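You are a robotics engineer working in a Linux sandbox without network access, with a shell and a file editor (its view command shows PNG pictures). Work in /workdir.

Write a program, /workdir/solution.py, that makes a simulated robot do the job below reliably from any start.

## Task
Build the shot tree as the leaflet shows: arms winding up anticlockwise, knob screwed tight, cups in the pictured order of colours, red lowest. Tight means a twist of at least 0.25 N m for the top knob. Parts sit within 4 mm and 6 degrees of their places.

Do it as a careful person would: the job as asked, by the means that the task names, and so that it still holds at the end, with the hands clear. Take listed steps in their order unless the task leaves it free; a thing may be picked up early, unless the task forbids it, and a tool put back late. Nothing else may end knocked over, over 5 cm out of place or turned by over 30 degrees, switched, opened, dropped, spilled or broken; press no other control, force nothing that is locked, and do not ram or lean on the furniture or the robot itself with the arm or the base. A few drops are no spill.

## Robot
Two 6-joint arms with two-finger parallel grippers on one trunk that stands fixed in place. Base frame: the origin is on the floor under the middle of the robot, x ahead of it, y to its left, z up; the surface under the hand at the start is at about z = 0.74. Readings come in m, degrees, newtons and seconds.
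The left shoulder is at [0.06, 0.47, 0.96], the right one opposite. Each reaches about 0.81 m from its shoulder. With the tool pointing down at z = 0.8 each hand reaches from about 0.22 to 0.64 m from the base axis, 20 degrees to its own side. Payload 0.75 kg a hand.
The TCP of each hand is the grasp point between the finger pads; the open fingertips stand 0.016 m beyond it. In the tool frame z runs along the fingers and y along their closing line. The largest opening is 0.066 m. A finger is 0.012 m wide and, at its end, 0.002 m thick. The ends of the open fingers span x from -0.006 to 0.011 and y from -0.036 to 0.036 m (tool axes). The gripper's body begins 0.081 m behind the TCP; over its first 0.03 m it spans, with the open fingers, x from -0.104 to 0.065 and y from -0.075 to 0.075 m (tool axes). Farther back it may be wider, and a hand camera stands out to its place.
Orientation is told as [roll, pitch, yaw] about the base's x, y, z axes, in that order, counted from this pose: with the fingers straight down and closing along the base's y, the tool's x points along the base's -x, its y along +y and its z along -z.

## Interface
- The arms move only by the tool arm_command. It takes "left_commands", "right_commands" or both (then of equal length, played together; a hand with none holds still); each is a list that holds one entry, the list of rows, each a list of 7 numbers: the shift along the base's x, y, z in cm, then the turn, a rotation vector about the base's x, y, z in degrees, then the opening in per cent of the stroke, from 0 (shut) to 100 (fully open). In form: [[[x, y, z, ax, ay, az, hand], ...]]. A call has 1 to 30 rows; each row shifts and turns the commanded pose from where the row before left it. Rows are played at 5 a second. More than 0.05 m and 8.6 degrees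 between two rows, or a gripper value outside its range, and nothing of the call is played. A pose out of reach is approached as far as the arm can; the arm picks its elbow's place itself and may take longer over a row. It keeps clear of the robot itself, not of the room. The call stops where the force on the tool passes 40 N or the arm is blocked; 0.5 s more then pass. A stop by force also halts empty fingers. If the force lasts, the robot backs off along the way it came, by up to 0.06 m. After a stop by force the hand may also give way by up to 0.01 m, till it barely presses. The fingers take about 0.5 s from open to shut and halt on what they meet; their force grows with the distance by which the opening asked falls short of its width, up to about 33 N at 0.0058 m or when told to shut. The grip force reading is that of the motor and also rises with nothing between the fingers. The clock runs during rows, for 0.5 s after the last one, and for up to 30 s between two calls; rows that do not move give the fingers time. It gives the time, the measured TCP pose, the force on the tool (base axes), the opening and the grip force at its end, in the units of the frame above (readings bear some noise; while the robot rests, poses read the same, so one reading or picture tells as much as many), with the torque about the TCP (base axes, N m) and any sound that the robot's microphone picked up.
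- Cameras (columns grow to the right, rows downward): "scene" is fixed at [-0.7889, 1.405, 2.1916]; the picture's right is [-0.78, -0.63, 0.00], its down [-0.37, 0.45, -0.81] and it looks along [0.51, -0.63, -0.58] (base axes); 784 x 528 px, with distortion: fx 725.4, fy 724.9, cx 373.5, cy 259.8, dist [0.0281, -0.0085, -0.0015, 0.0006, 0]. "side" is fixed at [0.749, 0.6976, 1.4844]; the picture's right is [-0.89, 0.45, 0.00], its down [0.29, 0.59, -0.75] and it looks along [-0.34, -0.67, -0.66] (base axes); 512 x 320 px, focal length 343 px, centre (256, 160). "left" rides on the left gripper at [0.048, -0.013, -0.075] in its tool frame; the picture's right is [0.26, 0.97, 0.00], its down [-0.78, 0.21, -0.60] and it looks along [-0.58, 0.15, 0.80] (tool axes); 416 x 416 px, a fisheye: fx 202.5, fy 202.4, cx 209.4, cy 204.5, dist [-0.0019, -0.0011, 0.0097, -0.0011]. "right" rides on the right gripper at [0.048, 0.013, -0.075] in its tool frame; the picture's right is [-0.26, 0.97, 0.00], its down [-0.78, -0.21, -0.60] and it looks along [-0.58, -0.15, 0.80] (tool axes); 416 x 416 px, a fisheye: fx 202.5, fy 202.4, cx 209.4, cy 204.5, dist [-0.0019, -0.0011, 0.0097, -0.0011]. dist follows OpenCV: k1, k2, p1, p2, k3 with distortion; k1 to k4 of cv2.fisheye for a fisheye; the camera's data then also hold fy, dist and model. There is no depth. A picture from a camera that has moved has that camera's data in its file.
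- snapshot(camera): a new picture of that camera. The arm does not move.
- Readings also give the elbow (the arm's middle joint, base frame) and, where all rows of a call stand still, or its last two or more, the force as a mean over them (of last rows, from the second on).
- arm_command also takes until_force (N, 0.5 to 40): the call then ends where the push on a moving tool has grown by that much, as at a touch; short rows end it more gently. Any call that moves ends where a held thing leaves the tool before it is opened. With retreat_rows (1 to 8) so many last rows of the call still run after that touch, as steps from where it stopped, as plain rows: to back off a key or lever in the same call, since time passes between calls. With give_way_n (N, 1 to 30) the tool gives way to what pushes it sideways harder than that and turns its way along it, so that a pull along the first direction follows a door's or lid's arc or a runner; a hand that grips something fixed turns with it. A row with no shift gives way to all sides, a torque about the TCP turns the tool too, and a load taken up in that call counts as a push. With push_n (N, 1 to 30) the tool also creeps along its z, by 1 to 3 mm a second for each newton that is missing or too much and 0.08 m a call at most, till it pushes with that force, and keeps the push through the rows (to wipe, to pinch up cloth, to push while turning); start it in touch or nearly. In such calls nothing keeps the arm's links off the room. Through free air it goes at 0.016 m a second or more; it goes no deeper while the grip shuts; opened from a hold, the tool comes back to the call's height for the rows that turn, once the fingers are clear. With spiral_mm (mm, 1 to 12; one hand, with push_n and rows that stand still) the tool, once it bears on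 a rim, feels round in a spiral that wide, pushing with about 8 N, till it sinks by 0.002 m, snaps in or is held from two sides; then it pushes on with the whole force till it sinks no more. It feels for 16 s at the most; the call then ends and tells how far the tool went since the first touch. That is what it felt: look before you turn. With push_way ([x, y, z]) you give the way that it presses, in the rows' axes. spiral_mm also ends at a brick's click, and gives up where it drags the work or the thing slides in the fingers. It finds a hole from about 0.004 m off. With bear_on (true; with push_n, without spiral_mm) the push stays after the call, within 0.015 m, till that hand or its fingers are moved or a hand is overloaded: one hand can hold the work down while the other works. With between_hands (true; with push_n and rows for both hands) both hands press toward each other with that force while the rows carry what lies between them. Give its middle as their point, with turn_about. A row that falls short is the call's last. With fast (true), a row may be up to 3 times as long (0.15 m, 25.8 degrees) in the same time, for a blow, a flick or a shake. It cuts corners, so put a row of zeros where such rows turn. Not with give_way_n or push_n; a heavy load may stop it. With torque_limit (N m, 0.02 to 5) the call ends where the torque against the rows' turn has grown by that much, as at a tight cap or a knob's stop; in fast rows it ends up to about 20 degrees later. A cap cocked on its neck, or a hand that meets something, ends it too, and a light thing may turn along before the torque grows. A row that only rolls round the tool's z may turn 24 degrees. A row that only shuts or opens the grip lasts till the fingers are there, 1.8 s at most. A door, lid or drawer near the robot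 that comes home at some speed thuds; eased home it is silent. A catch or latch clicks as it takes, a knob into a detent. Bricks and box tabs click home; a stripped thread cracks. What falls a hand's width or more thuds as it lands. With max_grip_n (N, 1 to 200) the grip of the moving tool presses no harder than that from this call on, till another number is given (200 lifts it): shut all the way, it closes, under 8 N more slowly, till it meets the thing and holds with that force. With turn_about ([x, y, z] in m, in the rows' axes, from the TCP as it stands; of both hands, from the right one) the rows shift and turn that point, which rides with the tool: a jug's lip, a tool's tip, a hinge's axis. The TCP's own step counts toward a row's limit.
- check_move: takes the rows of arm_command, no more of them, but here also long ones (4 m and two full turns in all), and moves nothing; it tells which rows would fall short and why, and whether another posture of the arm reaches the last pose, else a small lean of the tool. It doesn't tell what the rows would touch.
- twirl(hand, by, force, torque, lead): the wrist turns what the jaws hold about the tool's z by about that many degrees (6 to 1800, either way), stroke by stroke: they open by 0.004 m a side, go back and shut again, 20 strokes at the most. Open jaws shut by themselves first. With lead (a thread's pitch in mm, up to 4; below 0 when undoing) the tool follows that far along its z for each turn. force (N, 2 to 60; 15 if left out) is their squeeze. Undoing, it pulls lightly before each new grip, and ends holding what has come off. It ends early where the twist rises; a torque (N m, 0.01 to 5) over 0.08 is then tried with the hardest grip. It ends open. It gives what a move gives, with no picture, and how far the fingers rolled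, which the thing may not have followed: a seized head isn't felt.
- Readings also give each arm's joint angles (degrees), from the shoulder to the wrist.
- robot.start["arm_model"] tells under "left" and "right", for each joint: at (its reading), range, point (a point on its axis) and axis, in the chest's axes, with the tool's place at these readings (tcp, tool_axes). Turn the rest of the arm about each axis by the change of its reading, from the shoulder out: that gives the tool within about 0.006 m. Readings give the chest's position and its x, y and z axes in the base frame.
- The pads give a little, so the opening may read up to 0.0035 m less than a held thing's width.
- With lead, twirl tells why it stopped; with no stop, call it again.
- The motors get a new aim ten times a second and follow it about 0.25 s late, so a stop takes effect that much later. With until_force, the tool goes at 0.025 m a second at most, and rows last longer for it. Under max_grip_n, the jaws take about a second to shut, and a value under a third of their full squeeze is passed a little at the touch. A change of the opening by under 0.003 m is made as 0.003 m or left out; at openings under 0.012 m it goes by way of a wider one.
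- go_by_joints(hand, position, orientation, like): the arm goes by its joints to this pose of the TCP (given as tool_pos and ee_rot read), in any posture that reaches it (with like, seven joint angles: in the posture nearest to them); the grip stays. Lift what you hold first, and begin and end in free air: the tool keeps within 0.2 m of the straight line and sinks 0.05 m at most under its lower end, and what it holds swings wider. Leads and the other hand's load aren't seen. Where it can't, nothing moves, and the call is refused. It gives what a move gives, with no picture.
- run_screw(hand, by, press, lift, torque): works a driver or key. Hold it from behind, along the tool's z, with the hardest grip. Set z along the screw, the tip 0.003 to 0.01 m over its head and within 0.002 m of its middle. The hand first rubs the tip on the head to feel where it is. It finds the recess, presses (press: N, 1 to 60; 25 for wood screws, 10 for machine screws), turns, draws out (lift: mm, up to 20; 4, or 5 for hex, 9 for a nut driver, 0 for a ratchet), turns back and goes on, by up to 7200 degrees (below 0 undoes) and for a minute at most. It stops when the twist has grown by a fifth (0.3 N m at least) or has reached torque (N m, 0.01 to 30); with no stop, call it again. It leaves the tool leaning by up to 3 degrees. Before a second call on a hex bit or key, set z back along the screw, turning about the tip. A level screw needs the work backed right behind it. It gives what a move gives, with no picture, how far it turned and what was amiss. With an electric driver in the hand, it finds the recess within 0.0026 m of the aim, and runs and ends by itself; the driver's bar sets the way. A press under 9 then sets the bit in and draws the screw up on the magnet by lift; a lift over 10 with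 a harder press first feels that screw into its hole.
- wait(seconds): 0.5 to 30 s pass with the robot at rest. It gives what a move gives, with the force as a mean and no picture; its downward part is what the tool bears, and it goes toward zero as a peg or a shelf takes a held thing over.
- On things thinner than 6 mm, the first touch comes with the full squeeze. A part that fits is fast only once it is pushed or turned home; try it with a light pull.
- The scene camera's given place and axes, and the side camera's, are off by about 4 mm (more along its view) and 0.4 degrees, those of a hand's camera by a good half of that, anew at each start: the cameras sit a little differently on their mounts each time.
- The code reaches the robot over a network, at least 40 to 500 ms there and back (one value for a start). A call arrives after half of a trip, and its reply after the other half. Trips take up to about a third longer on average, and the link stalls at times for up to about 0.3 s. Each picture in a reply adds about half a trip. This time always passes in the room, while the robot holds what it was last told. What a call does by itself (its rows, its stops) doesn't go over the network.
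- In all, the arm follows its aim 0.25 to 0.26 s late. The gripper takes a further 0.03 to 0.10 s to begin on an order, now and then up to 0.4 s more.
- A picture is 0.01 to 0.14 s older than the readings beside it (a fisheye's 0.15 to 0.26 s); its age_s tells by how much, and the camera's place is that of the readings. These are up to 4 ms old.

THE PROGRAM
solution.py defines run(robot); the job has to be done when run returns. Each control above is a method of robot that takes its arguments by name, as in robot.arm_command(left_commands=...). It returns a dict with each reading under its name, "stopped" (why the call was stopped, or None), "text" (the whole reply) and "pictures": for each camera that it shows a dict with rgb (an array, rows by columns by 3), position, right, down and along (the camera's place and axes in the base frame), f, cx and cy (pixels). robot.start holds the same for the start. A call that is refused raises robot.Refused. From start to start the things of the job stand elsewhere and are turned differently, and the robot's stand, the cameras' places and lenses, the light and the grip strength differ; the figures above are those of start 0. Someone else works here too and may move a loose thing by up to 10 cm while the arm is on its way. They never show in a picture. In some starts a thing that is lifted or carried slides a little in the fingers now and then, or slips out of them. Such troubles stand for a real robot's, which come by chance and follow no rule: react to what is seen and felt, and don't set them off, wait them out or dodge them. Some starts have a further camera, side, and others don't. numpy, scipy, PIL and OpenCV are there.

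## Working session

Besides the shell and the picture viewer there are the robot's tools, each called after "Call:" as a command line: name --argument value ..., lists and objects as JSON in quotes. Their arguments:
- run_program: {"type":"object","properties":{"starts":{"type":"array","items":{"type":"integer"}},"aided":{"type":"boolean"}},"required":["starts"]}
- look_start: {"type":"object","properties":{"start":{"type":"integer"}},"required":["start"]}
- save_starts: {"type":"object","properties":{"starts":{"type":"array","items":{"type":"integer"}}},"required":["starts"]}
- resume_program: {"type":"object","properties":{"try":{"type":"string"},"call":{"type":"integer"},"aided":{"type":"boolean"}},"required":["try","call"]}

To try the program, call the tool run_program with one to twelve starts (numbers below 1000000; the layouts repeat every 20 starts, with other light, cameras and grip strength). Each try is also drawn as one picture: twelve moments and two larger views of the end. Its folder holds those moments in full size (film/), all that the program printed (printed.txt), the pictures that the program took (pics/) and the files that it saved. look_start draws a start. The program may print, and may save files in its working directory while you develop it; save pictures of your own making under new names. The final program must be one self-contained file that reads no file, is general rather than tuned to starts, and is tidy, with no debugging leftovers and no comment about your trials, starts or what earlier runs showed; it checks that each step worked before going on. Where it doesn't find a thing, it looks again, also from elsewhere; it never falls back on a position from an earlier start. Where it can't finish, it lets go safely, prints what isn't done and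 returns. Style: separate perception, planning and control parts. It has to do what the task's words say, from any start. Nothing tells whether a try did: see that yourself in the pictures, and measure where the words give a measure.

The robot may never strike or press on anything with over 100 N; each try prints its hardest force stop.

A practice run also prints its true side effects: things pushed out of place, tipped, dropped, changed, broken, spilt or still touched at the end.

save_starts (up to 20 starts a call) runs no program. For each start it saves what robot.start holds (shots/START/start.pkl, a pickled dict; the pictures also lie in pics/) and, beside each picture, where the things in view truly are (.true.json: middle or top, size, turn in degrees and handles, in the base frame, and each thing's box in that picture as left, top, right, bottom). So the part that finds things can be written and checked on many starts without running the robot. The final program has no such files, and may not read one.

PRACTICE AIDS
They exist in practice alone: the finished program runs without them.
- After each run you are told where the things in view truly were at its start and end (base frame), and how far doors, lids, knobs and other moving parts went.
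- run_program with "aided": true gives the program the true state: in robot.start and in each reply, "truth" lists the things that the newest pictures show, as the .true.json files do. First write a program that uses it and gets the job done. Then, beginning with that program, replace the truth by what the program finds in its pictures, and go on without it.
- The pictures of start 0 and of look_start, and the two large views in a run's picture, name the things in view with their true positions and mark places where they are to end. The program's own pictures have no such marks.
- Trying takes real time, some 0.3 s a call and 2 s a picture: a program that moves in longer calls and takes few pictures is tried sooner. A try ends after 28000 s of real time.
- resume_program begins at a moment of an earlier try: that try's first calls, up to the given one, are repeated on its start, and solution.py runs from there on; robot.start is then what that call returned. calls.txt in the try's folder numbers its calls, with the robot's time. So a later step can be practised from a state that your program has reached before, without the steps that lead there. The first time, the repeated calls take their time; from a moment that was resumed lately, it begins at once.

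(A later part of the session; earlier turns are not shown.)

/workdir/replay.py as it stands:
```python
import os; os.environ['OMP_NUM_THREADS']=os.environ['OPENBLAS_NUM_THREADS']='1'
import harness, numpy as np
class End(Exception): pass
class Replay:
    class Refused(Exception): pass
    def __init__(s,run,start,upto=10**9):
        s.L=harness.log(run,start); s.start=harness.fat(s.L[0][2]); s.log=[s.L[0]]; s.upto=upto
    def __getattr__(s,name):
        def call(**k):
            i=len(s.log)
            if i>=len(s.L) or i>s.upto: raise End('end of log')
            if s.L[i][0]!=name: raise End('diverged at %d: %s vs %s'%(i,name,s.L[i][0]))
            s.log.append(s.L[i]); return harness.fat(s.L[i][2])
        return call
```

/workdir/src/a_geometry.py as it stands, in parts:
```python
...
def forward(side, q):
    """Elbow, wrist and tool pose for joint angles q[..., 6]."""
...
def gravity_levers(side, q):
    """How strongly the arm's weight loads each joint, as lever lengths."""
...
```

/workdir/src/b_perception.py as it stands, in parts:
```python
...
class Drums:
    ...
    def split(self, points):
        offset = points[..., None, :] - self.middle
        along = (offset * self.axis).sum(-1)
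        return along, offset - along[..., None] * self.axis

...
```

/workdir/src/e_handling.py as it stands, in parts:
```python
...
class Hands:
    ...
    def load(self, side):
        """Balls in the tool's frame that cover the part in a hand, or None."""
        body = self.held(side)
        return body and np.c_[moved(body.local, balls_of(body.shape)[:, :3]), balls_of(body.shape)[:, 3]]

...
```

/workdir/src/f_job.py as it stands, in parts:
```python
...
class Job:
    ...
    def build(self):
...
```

View /workdir/v/a.png

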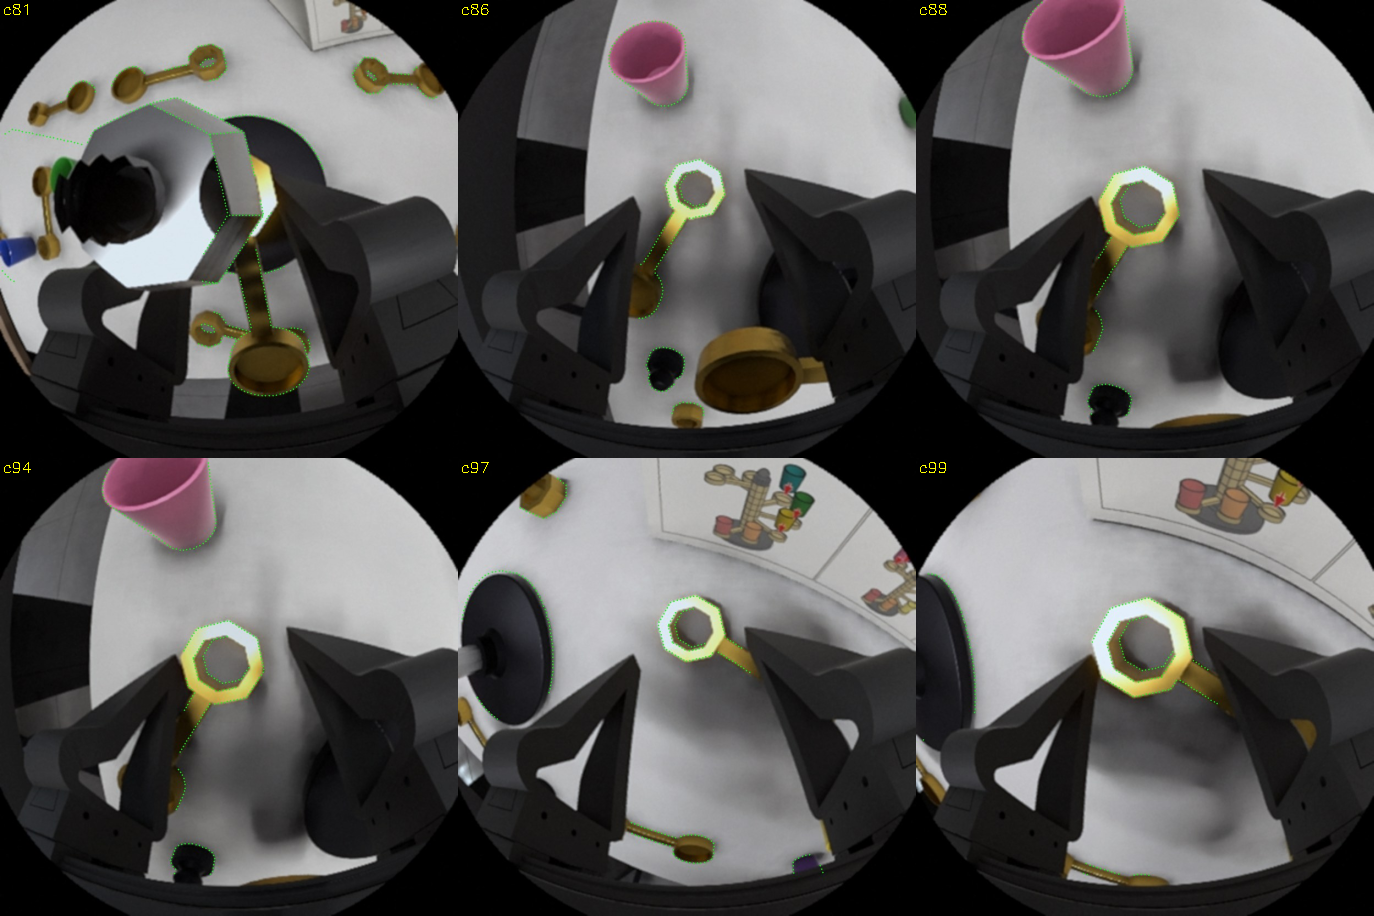

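```bash
cd /workdir && cat > x6.py <<'E'
import glob,re,numpy as np
np.set_printoptions(precision=1,suppress=True,linewidth=200)
for d in sorted(glob.glob('runs/029_*')+glob.glob('runs/030_*')):
    A=[]; prev=''; n=0; last=None
    L=open(d+'/out.txt').read().split('\n')
    for i,l in enumerate(L):
        if l.startswith('   align') and L[i-2].startswith('   path'):
            m=re.search(r'path c(\d+).*err \[(.*?)\]',L[i-2]); e=np.array(m[2].split(),float); A.append(e)
            if np.linalg.norm(e)>8.5 and '303' not in d: print('      ',d,L[i-2][:170])
    if len(A)>20:
        A=np.array(A); print(d[5:],len(A),'z',np.percentile(A[:,2],[0,2,16,50,84,98,100]),'lat',np.percentile(np.hypot(A[:,0],A[:,1]),[50,84,98,100]))
E
python3 x6.py; grep -h "released at" runs/030*/out.txt runs/029*/out.txt | awk '$5=="False"{print int($4*100)}' | sort -n | uniq -c
```

```text
       runs/029_start202    path c154 l at [464.17  -7.72 211.8 ] err [  0.56  -0.1  -10.27] [ 0.65  0.13 -0.25] F [ 6.4 -9.4  2.4] T [ 0.07 -0.06  0.04] w 35.4
       runs/029_start202    path c156 l at [463.89  -7.39 211.57] err [  0.29   0.17 -10.48] [ 0.33  0.43 -0.13] F [ 5.5 -6.8 -5.3] T [-0.14 -0.05 -0.09] w 35.4
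       runs/029_start202    path c158 l at [462.72  -6.59 213.32] err [-0.86  0.9  -8.74] [ 0.85  0.46 -0.03] F [ 4.1 -3.  -7.1] T [-0.05 -0.03 -0.05] w 35.4
       runs/029_start202    path c513 l at [468.9   -9.56 240.17] err [-0.38 -1.03 16.33] [ 1.46 -0.96  1.  ] F [-4.   5.7 -2.8] T [-0.09 -0.06 -0.03] w 53.3
029_start202 142 z [-10.5  -6.4  -2.1  -0.2   2.    5.3  16.3] lat [1.  1.6 2.3 2.5]
       runs/029_start204    path c394 r at [420.18 -64.24 235.99] err [ 1.4  -0.31 11.77] [1.83 0.17 0.96] F [2.  2.8 1. ] T [-0.03  0.1   0.04] w 53.0
029_start204 90 z [-3.8 -2.4 -0.8 -0.1  1.1  5.1 11.8] lat [0.8 1.3 1.8 2.8]
       runs/029_start206    path c418 r at [473.14 -15.04 238.94] err [ 1.49  2.03 15.76] [ 1.42 -0.01  0.77] F [-4.5 -2.9 -1.3] T [ 0.06 -0.05 -0.05] w 53.0
029_start206 113 z [-3.8 -3.6 -2.2  0.1  1.6  5.3 15.8] lat [0.9 1.4 2.5 3.1]
       runs/029_start207    path c191 l at [503.99 106.27  32.07] err [ 1.12 -0.28  8.46] [0.4  0.68 0.34] F [ 3.4 -2.4 -0.8] T [0.09 0.15 0.02] w 53.0
       runs/029_start207    path c431 r at [ 479.22 -114.25  237.54] err [ 1.1   1.87 14.46] [ 1.19 -0.8   1.31] F [-1.4 -1.7 -1.4] T [-0.03 -0.02  0.  ] w 53.2
029_start207 100 z [-4.9 -3.7 -1.4 -0.1  1.2  6.7 14.5] lat [0.9 1.4 2.  2.3]
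029_start208 141 z [-6.9 -4.2 -2.2  0.2  1.8  4.3  6.8] lat [0.8 1.3 1.9 2.2]
029_start213 99 z [-5.3 -3.7 -1.4 -0.1  1.   2.2  5.2] lat [0.7 1.2 1.7 3.3]
029_start214 147 z [-6.1 -5.  -2.5 -0.1  1.9  5.8  7. ] lat [1.  1.7 2.6 3.2]
       runs/029_start216    path c346 r at [ 472.95 -110.62  242.22] err [ 0.91 -0.6  12.81] [ 1.21 -0.92  0.46] F [-1.  -0.8 -0.5] T [-0.05  0.1   0.06] w 52.8
       runs/029_start216    path c565 r at [ 475.08 -109.59  236.54] err [ 2.23  0.58 12.77] [1.32 0.43 0.73] F [2.1 1.7 1.7] T [-0.08  0.11  0.  ] w 53.2
029_start216 140 z [-8.  -4.8 -1.8  0.2  2.   4.7 12.8] lat [1.  1.5 2.6 3.1]
       runs/029_start218    path c428 r at [ 473.72 -113.49  236.07] err [ 1.36  0.54 12.45] [ 1.18 -0.22  1.5 ] F [ 1.4  0.3 -0.2] T [-0.02 -0.04 -0.01] w 53.2
029_start218 94 z [-5.9 -4.7 -1.5 -0.5  1.   4.1 12.4] lat [0.7 1.3 1.6 1.7]
       runs/030_start300    path c479 r at [471.58 -14.61 241.07] err [-0.24  0.99 16.12] [ 1.3  -0.87  0.75] F [-1.   0.7 -0.5] T [-0.06 -0.03  0.01] w 53.2
       runs/030_start300    path c604 r at [473.56 -13.98 240.56] err [ 1.87  1.63 15.68] [ 1.83 -0.43  0.83] F [-3.9 -3.2 -2.2] T [ 0.06 -0.05 -0.02] w 52.5
       runs/030_start300    path c663 r at [473.1  -14.2  235.99] err [ 0.87  1.76 11.25] [ 0.68 -0.68  0.65] F [-2.5 -1.6 -2.4] T [ 0.09 -0.06 -0.02] w 53.1
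       runs/030_start300    path c693 r at [473.92 -14.97 235.62] err [ 1.47  1.49 10.83] [ 0.81 -0.73  0.34] F [-3.3 -3.  -1.8] T [ 0.07 -0.05 -0.03] w 52.9
       runs/030_start300    path c723 r at [472.3  -15.29 234.63] err [-0.26  1.43  9.93] [ 0.71 -0.65  0.64] F [ 0.7  0.7 -0.4] T [-0.05  0.01  0.  ] w 52.9
       runs/030_start300    path c748 l at [468.53 -14.44 244.55] err [ 0.71 -0.52 20.59] [-1.48 -1.1   0.77] F [-1.1  3.4 -1.5] T [-0.02 -0.01 -0.02] w 52.8
       runs/030_start300    path c779 l at [468.8  -14.59 240.21] err [ 0.85 -0.64 16.4 ] [-0.99 -1.11  0.59] F [ 1.3 -0.5  0.4] T [-0.05  0.04 -0.03] w 52.9
030_start300 182 z [-5.7 -4.8 -1.   0.8  3.9 12.9 20.6] lat [0.9 1.5 2.3 2.5]
       runs/030_start301    path c452 r at [473.22 -17.26 238.71] err [ 2.82  1.2  14.54] [1.74 0.09 0.76] F [-2.4 -3.3 -1.4] T [ 0.03 -0.02  0.03] w 53.0
030_start301 112 z [-5.2 -3.7 -1.9  0.2  1.7  4.8 14.5] lat [0.8 1.5 2.2 3.1]
030_start303 58 z [-3.3 -1.9 -0.3  2.8  4.3  7.8 10.6] lat [ 1.4  3.   9.4 19.2]
       runs/030_start305    path c87 r at [332.51   7.36  35.79] err [ 3.59  6.51 15.83] [ 1.63 -0.89  0.12] F [-2.7 -0.5  8.9] T [-0.54 -0.28 -0.06] w 52.1
       runs/030_start305    path c89 r at [333.29   7.21  34.34] err [ 4.4   6.36 14.39] [ 1.75 -1.   -0.06] F [-0.1  0.9 15. ] T [-0.88 -0.26  0.05] w 52.1
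       runs/030_start305    path c91 r at [332.99   5.36  32.67] err [ 4.12  4.5  12.72] [ 1.09 -1.18  0.15] F [ 2.1  1.2 16.5] T [-1.09  0.    0.3 ] w 52.1
       runs/030_start305    path c93 r at [332.78   5.74  32.31] err [ 3.92  4.88 12.36] [ 1.26 -0.8   0.13] F [ 0.1  1.3 21. ] T [-1.32 -0.16  0.22] w 52.1
       runs/030_start305    path c428 r at [457.09 -64.61 244.06] err [ 0.94  1.03 14.74] [ 1.13 -0.94  0.93] F [-0.7 -0.1 -0.6] T [-0.03  0.06  0.02] w 53.2
       runs/030_start305    path c508 r at [456.69 -65.62 241.6 ] err [ 0.58  0.58 14.55] [ 1.09 -1.05  0.56] F [-3.8 -2.9 -3. ] T [ 0.08 -0.1  -0.04] w 52.7
       runs/030_start305    path c536 r at [457.03 -66.15 240.56] err [ 0.97  0.22 13.92] [0.84 1.22 0.48] F [ 0.7 -0.7 -1.4] T [-0.07  0.03  0.03] w 53.2
       runs/030_start305    path c576 r at [457.39 -65.51 239.44] err [ 1.53  0.83 13.91] [ 1.12 -0.98  0.89] F [ 0.2 -1.3 -1.1] T [-0.03  0.   -0.03] w 52.7
       runs/030_start305    path c604 r at [457.26 -65.19 242.94] err [ 1.25  1.18 17.91] [1.23 0.92 1.37] F [-5.5 -4.4 -1.6] T [ 0.09 -0.09 -0.06] w 53.2
030_start305 124 z [-5.4 -3.8 -1.4  0.4  3.4 14.7 17.9] lat [0.7 1.3 6.2 7.7]
       runs/030_start309    path c510 r at [420.43 -65.63 240.57] err [ 0.7   2.12 15.75] [ 1.29 -0.96  1.04] F [-4.  -2.4 -1.6] T [ 0.04 -0.13 -0.05] w 53.4
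       runs/030_start309    path c542 r at [421.1  -66.27 236.98] err [ 1.31  1.58 12.2 ] [ 0.85 -0.56  0.74] F [0.9 1.4 0. ] T [-0.08  0.01  0.02] w 53.4
       runs/030_start309    path c593 r at [420.08 -66.57 236.36] err [ 0.32  1.38 11.65] [ 1.02 -0.67  1.06] F [-1.2 -1.4 -1.7] T [ 0.05 -0.05 -0.02] w 53.4
       runs/030_start309    path c629 r at [420.47 -67.17 236.52] err [ 0.75  0.8  11.63] [ 0.89 -0.67  0.93] F [ 0.2  0.1 -1.4] T [-0.02  0.06 -0.02] w 53.4
       runs/030_start309    path c659 r at [420.27 -66.56 236.82] err [ 0.47  1.42 12.01] [ 1.26 -0.65  0.34] F [-3.  -1.7 -1.8] T [ 0.06 -0.1  -0.03] w 53.1
       runs/030_start309    path c716 r at [419.73 -67.1  237.79] err [ 0.06  0.91 13.  ] [ 0.89 -0.5   0.91] F [-2.7 -2.2 -2.5] T [ 0.08 -0.07 -0.03] w 53.4
       runs/030_start309    path c754 r at [420.19 -67.02 237.26] err [-0.03  1.19 12.54] [ 0.99 -0.57  0.85] F [-2.1 -2.5 -2. ] T [ 0.11 -0.08  0.01] w 53.4
       runs/030_start309    path c798 r at [422.9  -68.72 236.93] err [ 1.38  2.2  12.26] [ 1.27 -0.55  0.79] F [-1.8 -1.9 -1.2] T [ 0.07 -0.03 -0.04] w 53.4
       runs/030_start309    path c830 r at [421.96 -69.23 235.05] err [ 0.46  1.78 10.37] [ 0.98 -0.74  1.47] F [-0.7 -0.6 -0.9] T [ 0.04 -0.06  0.  ] w 53.4
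       runs/030_start309    path c856 r at [422.94 -71.73 234.89] err [ 0.86  0.95 10.13] [ 1.11 -0.28  0.36] F [ 2.2  1.6 -0.2] T [-0.07  0.06  0.  ] w 53.4
       runs/030_start309    path c901 r at [424.35 -75.12 234.2 ] err [0.57 2.27 9.52] [ 1.28 -0.27  0.87] F [ 0.3  1.4 -0.6] T [ 0.    0.08 -0.02] w 53.4
030_start309 207 z [-4.9 -2.9 -1.3  0.4  2.6 12.2 15.8] lat [0.9 1.5 2.2 2.6]
       runs/030_start310    path c511 l at [465.33  -9.02 239.3 ] err [ 1.72 -1.1  15.12] [-0.2  -1.41  0.17] F [-0.8  2.2 -0.7] T [-0.06  0.01 -0.02] w 53.0
       runs/030_start310    path c513 l at [464.42 -10.16 234.62] err [ 0.77 -2.26 10.26] [-0.44 -0.91  0.2 ] F [ 1.9 -2.8  0.3] T [0.07 0.01 0.08] w 53.0
030_start310 109 z [-5.7 -4.  -1.8 -0.1  1.8  7.7 15.1] lat [0.8 1.3 2.3 2.4]
       runs/030_start311    path c406 r at [ 520.75 -111.41  246.81] err [ 1.04  0.51 18.75] [ 1.1  -1.46  0.71] F [-3.1 -1.6 -2. ] T [ 0.02 -0.01 -0.01] w 53.0
       runs/030_start311    path c487 r at [ 521.58 -111.86  243.82] err [ 1.93  0.85 19.08] [1.25 0.61 0.63] F [-2.  -1.  -0.3] T [ 0.03 -0.01  0.03] w 53.1
       runs/030_start311    path c643 l at [ 426.15 -107.2   135.32] err [ 1.42 -2.   10.18] [-0.57 -0.44 -0.16] F [ 2.1 -4.1  0.5] T [ 0.1   0.11 -0.01] w 42.1
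030_start311 151 z [-6.7 -4.  -2.2  0.   2.1  7.8 19.1] lat [1.  1.7 2.5 3.2]
       runs/030_start312    path c395 r at [ 476.57 -106.97  242.46] err [ 0.6   1.37 13.05] [ 0.83 -1.04  0.36] F [-4.6 -2.5 -1.9] T [ 0.1  -0.1  -0.04] w 52.9
       runs/030_start312    path c512 r at [ 476.78 -108.01  238.81] err [ 0.63  0.68 14.24] [ 1.34 -0.59  0.64] F [-0.1  0.5  0.4] T [-0.06  0.11  0.04] w 52.9
030_start312 124 z [-3.7 -3.1 -1.2  0.2  2.6  6.5 14.2] lat [0.9 1.6 2.5 2.8]
       runs/030_start315    path c501 r at [464.02 -15.8  238.97] err [ 0.37  1.95 14.3 ] [ 1.23 -0.93  0.64] F [-2.4 -1.1 -1.9] T [ 0.03 -0.11 -0.06] w 52.8
       runs/030_start315    path c503 r at [464.44 -16.72 233.24] err [0.97 0.8  8.41] [ 0.79 -0.81  0.35] F [2.5 2.3 1.3] T [-0.09  0.01  0.06] w 52.8
030_start315 131 z [-5.7 -4.1 -1.6 -0.1  1.8  5.1 14.3] lat [0.9 1.5 2.1 2.2]
      3 9
     21 10
     47 11
      2 12
      1 13
```

```bash
cd /workdir && grep -n "TROUBLE" runs/030_start303/out.txt | head -3; awk '/c29[0-9] /{p=1} /c32[0-9] /{exit} p' runs/030_start303/out.txt | cut -c1-200; cat v/x4a.txt v/x4b.txt | grep -v Setback
```

```text
384:c310 TROUBLE the arm does not go on
392:c315 TROUBLE cannot make out the arm in the hand
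400:c320 TROUBLE cannot make out the arm in the hand
   path c290 l at [466.42  -3.71 229.19] err [-2.52 -3.3   5.4 ] [-0.52 -0.2  -0.33] F [ 7.5 10.7 13.8] T [-0.12 -0.1   0.17] w 35.3
   look c291 arm:0.39/0.14/0 arm:0.40/0.15/0 tre:0.31/0.43/1 arm*:0.86/0.75/0 n 10
   align [4.14 5.61 0.56]
   path c292 l at [469.61  -0.88 228.  ] err [ 0.62 -0.42  4.27] [-0.23 -0.29  0.06] F [10.8  5.8 12.8] T [-0.06  0.1  -0.03] w 35.3
   look c293 arm:0.27/0.58/0 arm:0.37/0.21/0 arm:0.39/0.14/0 tre:0.34/0.41/2 arm*:0.86/0.71/0 n 11
   align [0.56 4.4  0.42]
   path c294 l at [478.73   2.79 224.45] err [ 9.71  3.4  15.68] [-1.13 -1.1   0.89] F [11.7 11.7 21.7] T [-0.02  0.05  0.07] w 35.3
   look c295 arm:0.48/0.20/0 arm:0.40/0.48/3 arm:0.52/0.18/1 tre:0.20/0.10/1 arm*:0.83/0.66/1 n 11
c295 threaded? 4 [  5.     9.12 204.5   -0.13  -1.42   1.4 ]
   path c296 l at [474.57   3.31 226.04] err [-4.03  0.74 -8.44] [ 0.87  0.61 -0.32] F [6.7 9.3 7.1] T [0.11 0.01 0.03] w 35.3
   path c297 l at [475.53   1.09 225.82] err [6.4  1.75 2.18] [-0.35 -0.37  0.52] F [11.5  7.1 14. ] T [-0.1  -0.14  0.17] w 35.3
   look c298 arm:0.48/0.16/1 arm:0.38/0.31/1 arm:0.50/0.17/6 tre:0.24/0.19/2 arm*:0.86/0.70/0 n 11
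   align [6.52 2.39 0.77]
   path c299 l at [470.4   -1.36 227.41] err [ 1.16 -0.65  3.9 ] [-0.41 -0.45  0.25] F [ 9.5  7.3 12.3] T [-0.03 -0.12  0.12] w 35.3
   look c300 arm:0.49/0.26/1 arm:0.37/0.19/0 arm:0.38/0.16/1 tre:0.34/0.10/0 arm*:0.86/0.70/0 n 10
   align [1.42 4.03 0.7 ]
   path c301 l at [470.4   -0.57 227.2 ] err [1.25 0.25 3.68] [-0.28  0.04  0.34] F [ 6.2 11.5 12.5] T [-0.2  -0.16  0.25] w 35.3
   look c302 arm:0.49/0.37/3 arm:0.38/0.18/0 arm:0.41/0.19/0 tre:0.34/0.16/3 arm*:0.86/0.77/4 n 12
   align [1.31 3.87 0.79]
   path c303 l at [470.78  -0.93 227.11] err [ 1.55 -0.    3.67] [-0.47 -0.25  0.13] F [16.8  2.5 18.7] T [-0.08  0.01  0.13] w 35.3
   look c304 arm:0.48/0.20/2 arm:0.38/0.14/0 arm:0.42/0.21/0 tre:0.34/0.08/0 arm*:0.85/0.77/2 n 12
   align [1.55 3.9  0.85]
   path c305 l at [471.14  -0.18 226.7 ] err [1.9  0.85 3.29] [-0.35 -0.15  0.46] F [17.8  2.7 18.9] T [-0.03  0.04  0.11] w 35.3
   look c306 arm:0.25/0.58/0 arm:0.47/0.23/4 arm:0.38/0.16/0 arm:0.42/0.17/0 tre:0.32/0.02/4 arm*:0.84/0.75/4 n 12
   align [2.08 3.46 1.01]
   path c307 l at [476.51   1.72 220.41] err [ 7.19  2.84 11.95] [-0.79 -0.73  1.19] F [ 8.1 12.7 16.5] T [-0.3   0.08  0.19] w 35.4
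   look c308 arm:0.22/0.18/0 arm:0.45/0.19/2 arm:0.42/0.58/9 arm:0.55/0.19/5 tre:0.25/0.21/0 arm*:0.75/0.68/11 n 11
c308 threaded? 5 [  4.4    8.95 201.66  -0.62  -9.25   1.51]
   path c309 l at [473.27   2.76 221.85] err [-3.45  0.97 -8.44] [ 0.87  0.71 -0.15] F [7.1 8.9 8.4] T [-0.09 -0.01  0.12] w 35.3
   path c310 l at [467.01   0.82 224.08] err [ -6.26  -1.94 -27.77] [ 2.31  2.27 -0.55] F [14.7  0.3  8. ] T [0.1  0.09 0.07] w 35.3
c310 TROUBLE the arm does not go on
Setback: the arm does not go on
   path c311 l at [457.11  -2.53 236.93] err [ -9.89  -3.35 -27.14] [ 2.21  2.23 -1.11] F [9.1 2.3 1.8] T [ 0.17 -0.04  0.16] w 35.3
   look c312 arm:0.24/0.39/3 arm:0.30/0.31/0 arm:0.40/0.46/18 arm:0.18/0.00/0 arm:0.52/0.38/5 tre:0.27/0.25/1 arm*:0.75/0.82/2 n 12
c312 put down arm left [0.3  0.15 0.  ]
   look c313 arm:0.31/0.31/0 arm:0.31/0.26/0 arm:0.40/0.41/5 arm:0.18/0.00/0 arm:0.49/0.34/12 tre:0.29/0.12/0 arm*:0.75/0.83/1 n 12
   travel c314 l [-3.99  1.25 -0.89  0.76  1.05 -2.34]
   look c315 arm:0.16/0.36/0 arm*:0.75/0.29/14 n 3
c315 TROUBLE cannot make out the arm in the hand
Setback: cannot make out the arm in the hand
   path c316 l at [270.07 136.95 102.63] err [-11.82  -5.78  -4.55] [ 0.89  0.82 -1.11] F [-1.1  1.4 -2.1] T [-0.01 -0.01  0.01] w 35.2
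   look c317 arm:0.22/0.05/0 arm*:0.75/0.21/8 n 5
c317 put down arm left [0.39 0.17 0.  ]
   look c318 arm:0.22/0.11/1 arm*:0.75/0.20/8 n 5
   travel c319 l [-1.02  0.16  0.05  0.35  0.19 -0.51]
300 82
301 78
303 46
305 76
309 82
202 87
204 81
206 74
207 82
```

```bash
cd /workdir && sleep 420; cat v/x4a.txt v/x4b.txt | grep -v Setback; cat > x7.py <<'E'
import pickle,glob,numpy as np,harness
P=harness.load(); D=P.DEG
R=[r for f in glob.glob('v/trav_*.pkl') for r in pickle.load(open(f,'rb'))]
R=[r for r in R if not (r[0]=='303' and r[1]>230) and not (r[0]=='305' and r[1]==96)]
dq=np.array([(r[4][-1]-(r[4][-2] if len(r[4])>1 else r[3]))/D for r in R]); e=np.array([(r[5]-r[4][-1])/D for r in R])
dz=np.array([(P.forward(r[2],r[5])[2][2,3]-P.forward(r[2],r[4][-1])[2][2,3])*1000 for r in R])
lev=np.array([P.gravity_levers(r[2],r[4][-1])[1] for r in R]); print(len(R))
for j in (1,2):
  print('joint',j+1)
  for a,b in zip([-200,-20,-8,-4,-2,-1,0,1,2,4,8,20],[-20,-8,-4,-2,-1,0,1,2,4,8,20,200]):
    m=(dq[:,j]>a)&(dq[:,j]<=b)&(lev>0.5)
    if m.any(): print(a,b,m.sum(),'err',np.percentile(e[m,j],[0,16,50,84,100]).round(2),'dz',np.percentile(dz[m],[0,16,50,84,100]).round(1))
for r,d,z,ee in zip(R,dq,dz,e):
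    if z<-5: print(r[0],r[1],len(r[4]),d.round(1),ee.round(1),round(z,1))
E
python3 x7.py
```

```text
300 82
301 78
303 46
305 76
309 82
310 95
311 78
312 85
315 78
202 87
204 81
206 74
207 82
208 80
213 80
214 76
216 79
218 81
1412
joint 2
-20 -8 10 err [-0.25 -0.19  0.06  0.15  1.06] dz [-2.  -1.3  0.9  2.1 13.4]
-8 -4 59 err [-0.64 -0.21  0.11  0.38  0.67] dz [-5.8 -2.1 -0.7  1.4 14.4]
-4 -2 14 err [-0.27  0.01  0.21  0.67  3.15] dz [-3.2 -2.3 -0.6  0.7 20.6]
-2 -1 9 err [-0.27 -0.11  0.09  0.17  0.34] dz [-2.5 -1.2  0.   3.2  4.9]
-1 0 13 err [-1.08 -0.4  -0.08  0.14  0.38] dz [-3.9 -1.8  0.1  3.2 12.8]
0 1 24 err [-0.52 -0.03  0.13  0.44  1.79] dz [-14.5  -4.2  -0.4   0.9   2.8]
1 2 11 err [-0.12  0.    0.23  0.41  0.81] dz [-6.8 -2.5 -0.8  0.6  1.7]
2 4 42 err [-0.4  -0.27  0.13  0.38  0.61] dz [-3.4 -1.6 -0.6  1.5  9.4]
4 8 144 err [-0.51 -0.16  0.06  0.35  1.35] dz [-14.7  -1.5   0.    1.8   8.3]
8 20 230 err [-18.1   -0.19   0.05   0.35   1.6 ] dz [-107.4   -1.3    0.5    2.6    5.4]
20 200 331 err [-0.95 -0.35 -0.05  0.25  1.  ] dz [-5.2 -1.4  0.5  1.8  5.9]
joint 3
-200 -20 265 err [-2.17 -0.54 -0.01  0.53  1.93] dz [-5.2 -1.6  0.5  1.9  9.4]
-20 -8 165 err [-1.85 -0.77 -0.17  0.27 55.46] dz [-107.4   -1.7    0.3    1.8    4.7]
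-8 -4 91 err [-4.21 -0.48 -0.04  0.3   1.2 ] dz [-5.9 -1.2  0.3  1.6 13.4]
-4 -2 38 err [-1.74 -0.63 -0.28  0.23  0.84] dz [-1.4 -0.3  0.7  2.9  4.9]
-2 -1 21 err [-10.4   -0.88  -0.31   0.15   0.75] dz [-2.1 -1.   1.4  2.8 20.6]
-1 0 26 err [-2.47 -0.68 -0.3   0.12  0.24] dz [-4.6 -1.   0.5  2.3  4.8]
0 1 20 err [-1.13 -0.54 -0.02  0.31  0.69] dz [-4.  -2.  -0.2  0.8  3.2]
1 2 24 err [-0.99 -0.51  0.04  0.54  3.14] dz [-14.7  -2.1  -0.6   0.8   1.8]
2 4 39 err [-1.58 -0.77 -0.15  0.34  1.24] dz [-3.6 -2.3 -0.2  2.8 12.8]
4 8 48 err [-2.87 -0.58 -0.27  0.13  0.52] dz [-6.8 -1.9  0.1  1.9 14.4]
8 20 115 err [-1.9  -0.44 -0.08  0.24  1.2 ] dz [-14.5  -1.8  -0.1   1.9   6. ]
20 200 35 err [-0.68 -0.34 -0.04  0.3   0.86] dz [-5.8 -0.9  0.5  2.3  4.1]
303 230 2 [ -10.3    0.5    8.1  -22.5   15.8 -101.3] [ 1.5  1.8 -1.1  1.3  0.3 -0.3] -14.5
208 22 1 [ -10.6   72.7  -74.1  -54.3   12.1 -142.7] [-0.   0.4  0.3 -0.  -0.2  0.3] -5.1
208 315 2 [ -3.1   7.2  11.   20.2  -2.5 -23.6] [ 0.2  0.5  0.4 -0.8 -0.6 -0.1] -8.0
202 43 2 [  2.6   8.1  16.1 -23.7 -10.4  25.7] [-0.2  0.7 -0.4  0.2 -0.  -0.6] -5.8
305 386 1 [ -6.1   0.2   9.8  17.9  -6.3 -75.3] [ 0.1  0.6  0.2 -0.2 -0.3  0. ] -7.0
301 618 2 [ 11.1  19.4 -19.4   2.1   3.6  20.5] [-0.1  0.5  0.6 -0.2 -0.7  0.1] -8.8
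310 301 2 [  0.4  13.6 -13.3  15.7  10.5 -12.1] [ -0.3 -18.1  55.5 -22.4 -29.7  38.7] -107.4
206 3 1 [-44.5   4.8   1.9  54.   -6.8  87.5] [-0.1 -0.1  3.1 -0.2 -1.2 -1.8] -14.7
206 554 2 [  4.7  14.1 -10.8   2.6   6.1  13.1] [ 0.1  1.6 -1.3 -0.3  0.3  0.3] -10.4
207 3 1 [-39.9  31.4 -40.7  53.9   9.5  92.2] [-0.   0.5  0.3  0.3 -0.2 -0.4] -5.1
207 267 2 [ -5.9   2.    5.3  27.7 -21.8  53.4] [-0.1  0.8 -0.4 -0.   0.2 -0.2] -6.8
312 309 2 [-16.5   0.3   7.9   1.7  15.3  86.4] [-0.1  0.5  0.1  0.2  0.4 -0.2] -5.2
216 180 2 [-34.3   0.1  31.1  60.  -37.2 145. ] [-0.   0.3  0.5  0.  -0.3 -0.5] -5.0
309 346 1 [ 51.2 -80.4  94.5  16.1   2.3 -29.3] [ 0.1  0.1  0.9 -0.3 -0.6 -0.2] -5.0
309 1253 1 [ 21.6   6.9  -6.4 -28.9  -7.3  79. ] [-0.1  0.5  0.1  0.3 -0.1 -0.1] -5.9
315 31 1 [-57.   32.8 -35.8  59.9 -17.2  17. ] [ 0.   0.8 -0.6 -0.4 -0.   0.4] -5.2
300 315 1 [-10.3  -7.6  25.3  31.9 -16.  -78. ] [ 0.2  0.7 -0.2 -0.4 -0.4  0.1] -5.8
```

```bash
cd /workdir && cat > x8.py <<'E'
import replay,harness,sys,numpy as np,pickle,traceback
run=int(sys.argv[1]); 
for st in sys.argv[2:]:
    P=harness.load(root='/workdir/old/src_%03d'%run)
    R=replay.Replay(run,st); j=P.Job(R); out=[]; fits=[]
    def trace(kind,*a):
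        if kind=='force': a[0].force=a[1]
        if kind=='fit':
            v,b,e,share,f=a
            if b is j.tree or b.holder is j.tree: fits.append((b.shape.name,share,int(e.outer.sum()),f.quality,f.surprise))
        if kind=='look':
            out.append((len(R.log)-1,[s.name for s in traceback.extract_stack()[3:-2]],list(fits))); fits.clear()
    P.trace=trace
    try: j.build()
    except replay.End as e: print(e)
    pickle.dump(out,open('v/seen_%s.pkl'%st,'wb')); print(st,len(out),flush=True)
E
(python3 x8.py 30 300 301 303 305 > v/x4a.txt 2>&1 &) ; (python3 x8.py 30 309 310 311 312 315 > v/x4b.txt 2>&1 &) ; cat sub.py; cat fake.py
```

```text
A,B,C,Dd,E,F=['/workdir/src/'+n+'.py' for n in ('a_geometry','b_perception','c_planning','d_control','e_handling','f_job')]
def sub(f,a,b):
    s=open(f).read(); assert s.count(a)==1,(f,a,s.count(a)); open(f,'w').write(s.replace(a,b))
def cut(f,a,b,new):
    "replace from the start of a up to (not including) b"
    s=open(f).read(); assert s.count(a)==1,(f,a,s.count(a)); i=s.index(a); j=s.index(b,i+1) if b else len(s); open(f,'w').write(s[:i]+new+s[j:])
"kinematic stand-in: the map is the truth; tests flow and planning"
import os; os.environ['OMP_NUM_THREADS']=os.environ['OPENBLAS_NUM_THREADS']='1'
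import harness,sys,json,time,pickle,numpy as np,devlog,traceback
from scipy.spatial.transform import Rotation as Rot
P=harness.load(); D=P.DEG; P.print=lambda *a:None
def layout(s):
    T={}
    for c in ['scene','side','left','right']:
        try: th=json.load(open(f'shots/{s}/pics/000_{c}.true.json'))['things']
        except FileNotFoundError: continue
        for t in th: T[tuple(t['centre'])]=t
    return [(t['name'],P.flat_pose(*t['centre'][:2],t['yaw']*D)@P.flat_pose(-0.0515*('arm' in t['name']),0)) for t in T.values()]
KNOWN={4:((.415,-.06),(.489,-.197)),6:((.465,-.01),(.336,-.091)),7:((.465,-.11),(.323,-.182)),8:((.465,-.01),(.334,-.06)),9:((.415,-.06),(.439,.156)),10:((.465,-.01),(.306,-.076)),11:((.515,-.11),(.702,-.223)),12:((.465,-.11),(.33,-.135)),13:((.465,-.01),(.335,.203)),14:((.465,-.01),(.307,.025))}
class Fake:
    class Refused(Exception): pass
    def __init__(s):
        s.start=pickle.load(open('shots/0/start.pkl','rb')); s.r=dict(s.start); s.log=[0]; s.width=0.036; s.strokes=0; s.rows=0
        s.C={}
        for h in P.SIDES: q=P.inverse(h,P.tool_reading(h,s.r)); s.C[h]=P.forward(h,q-P.JOINT_SAG*P.gravity_levers(h,q))[2]
    def arm_command(s,**k):
        h='left' if 'left_commands' in k else 'right'; rows=k[h+'_commands'][0]; C=C0=s.C[h]; s.log.append(0); s.rows+=len(rows)+3
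        for row in rows:
            assert np.linalg.norm(row[:3])<=5 and np.linalg.norm(row[3:6])<=8.6 and 0<=row[6]<=100
            C=P.pose(Rot.from_rotvec(np.array(row[3:6])*D).as_matrix()@C[:3,:3],C[:3,3]+np.array(row[:3])/100)
        s.C[h]=C; q=c=P.inverse(h,C)
        for _ in range(3): q=c+P.JOINT_SAG*P.gravity_levers(h,q)
        T=P.forward(h,q)[2]; r=s.r=dict(s.r,stopped=None); j=s.job
        r[h+'_tool_pos']=T[:3,3]+[0,0,0.74]; r[h+'_ee_rot']=Rot.from_matrix(T[:3,:3]@P.FINGERS_DOWN.T).as_euler('xyz',degrees=True)
        r[h+'_grip_width']=rows[-1][6]/100*0.066 or s.width-0.001
        r[h+'_ft_torque']=[0,0,0.6*(j.knob.holder is j.tree and j.knob.local[2,3]<0.2017)]
        return r
def make(s,post=None,seed=0):
    R=Fake(); j=P.Job(R); R.job=j; W=j.world; H=j.hands; rng=np.random.default_rng(s+100*seed); lay=layout(s)
    j.tree=W.add(P.TREE,'dark')
    for n,T in lay:
        b=W.add(P.ARM,'gold') if 'arm' in n else W.add(P.CUP,n.split()[0]); b.local=T
    j.knob=W.add(P.KNOB,'dark'); dr=W.drums([j.tree,j.knob])
    if post is None:
        c=np.array([(0.465,-0.01,0.005),(0.415,-0.06,0.005),(0.465,-0.11,0.005),(0.515,-0.11,0.005),(0.465,-0.06,0.005),(0.415,-0.01,0.005)]); post=KNOWN[s][0] if s in KNOWN else c[dr.distance(c,0.2).argmax()][:2]
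    j.tree.local=P.flat_pose(*post); dr=W.drums([j.knob])
    while 1:
        c=np.array([rng.uniform(0.28,0.66),rng.uniform(-0.45,0.45),0.005])
        if dr.distance(c[None])[0]>0.045 and np.linalg.norm(c[:2]-post)>0.15: j.knob.local=P.flat_pose(*c[:2]); break
    if s in KNOWN and not seed: j.knob.local=P.flat_pose(*KNOWN[s][1])
    if seed: j.tree.local=P.flat_pose(*rng.normal(0,0.005,2))@j.tree.local@P.flat_pose(0,0,rng.normal(0,0.02))
    if seed:
        for h in P.SIDES: W.calibration[h][0]=rng.normal(0,[.8,.3,.3,2.5,1.5,2.5])*D
    j.arms=[b for b in W.bodies if b.shape is P.ARM]; j.cups=sorted((b for b in W.bodies if b.shape is P.CUP),key=lambda b:P.COLOUR_ORDER.index(b.colour))
    def survey():
        for h,L in H.limbs.items(): L.travel([P.mirrored(h,P.PARK)]); W.move(h,L.q)
        for b in W.bodies: j.planner.extent.include(b)
        j.tree.local=j.tree.local@P.flat_pose(0,0,j.planner.tree_turn(j.tree,j.cups))
    def look(side):
        for b in W.bodies: b.seen=True
    reach=H.reach
    def myreach(body,side,grasp,*a): R.width=float(grasp['width']); return reach(body,side,grasp,*a)
    j.survey=survey; H.look=look; H.reach=myreach
    return R,j
if __name__=='__main__':
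  for s in eval(sys.argv[1]):
    R,j=make(s%20,seed=s//20); t=time.process_time(); out=[]
    if len(j.world.bodies)<18: print(s,'incomplete'); continue
    def trace(kind,*a):
        if kind=='step':
            if a[0]=='reach': out.append('%s%s%.1f'%(a[1].split()[0][:3],a[2][0].upper(),a[3]['cost']))
            elif a[0]=='put down': out.append('>')
            elif a[0]=='arc': out.append('arc%d'%a[1])
            elif a[0]=='TROUBLE': out.append('\n  !!%s!!'%a[1])
    P.trace=trace
    if len(sys.argv)>2: devlog.attach(P,j,R,False)
    j.build(); j.hands.withdraw()
    if j.to_do(): out.append('FAILED')
    print(s,j.tree.local[:2,3],round(P.yaw_of(j.tree.local)/D),'calls',len(R.log),'cpu %d'%(time.process_time()-t),' '.join(out),flush=True)
```

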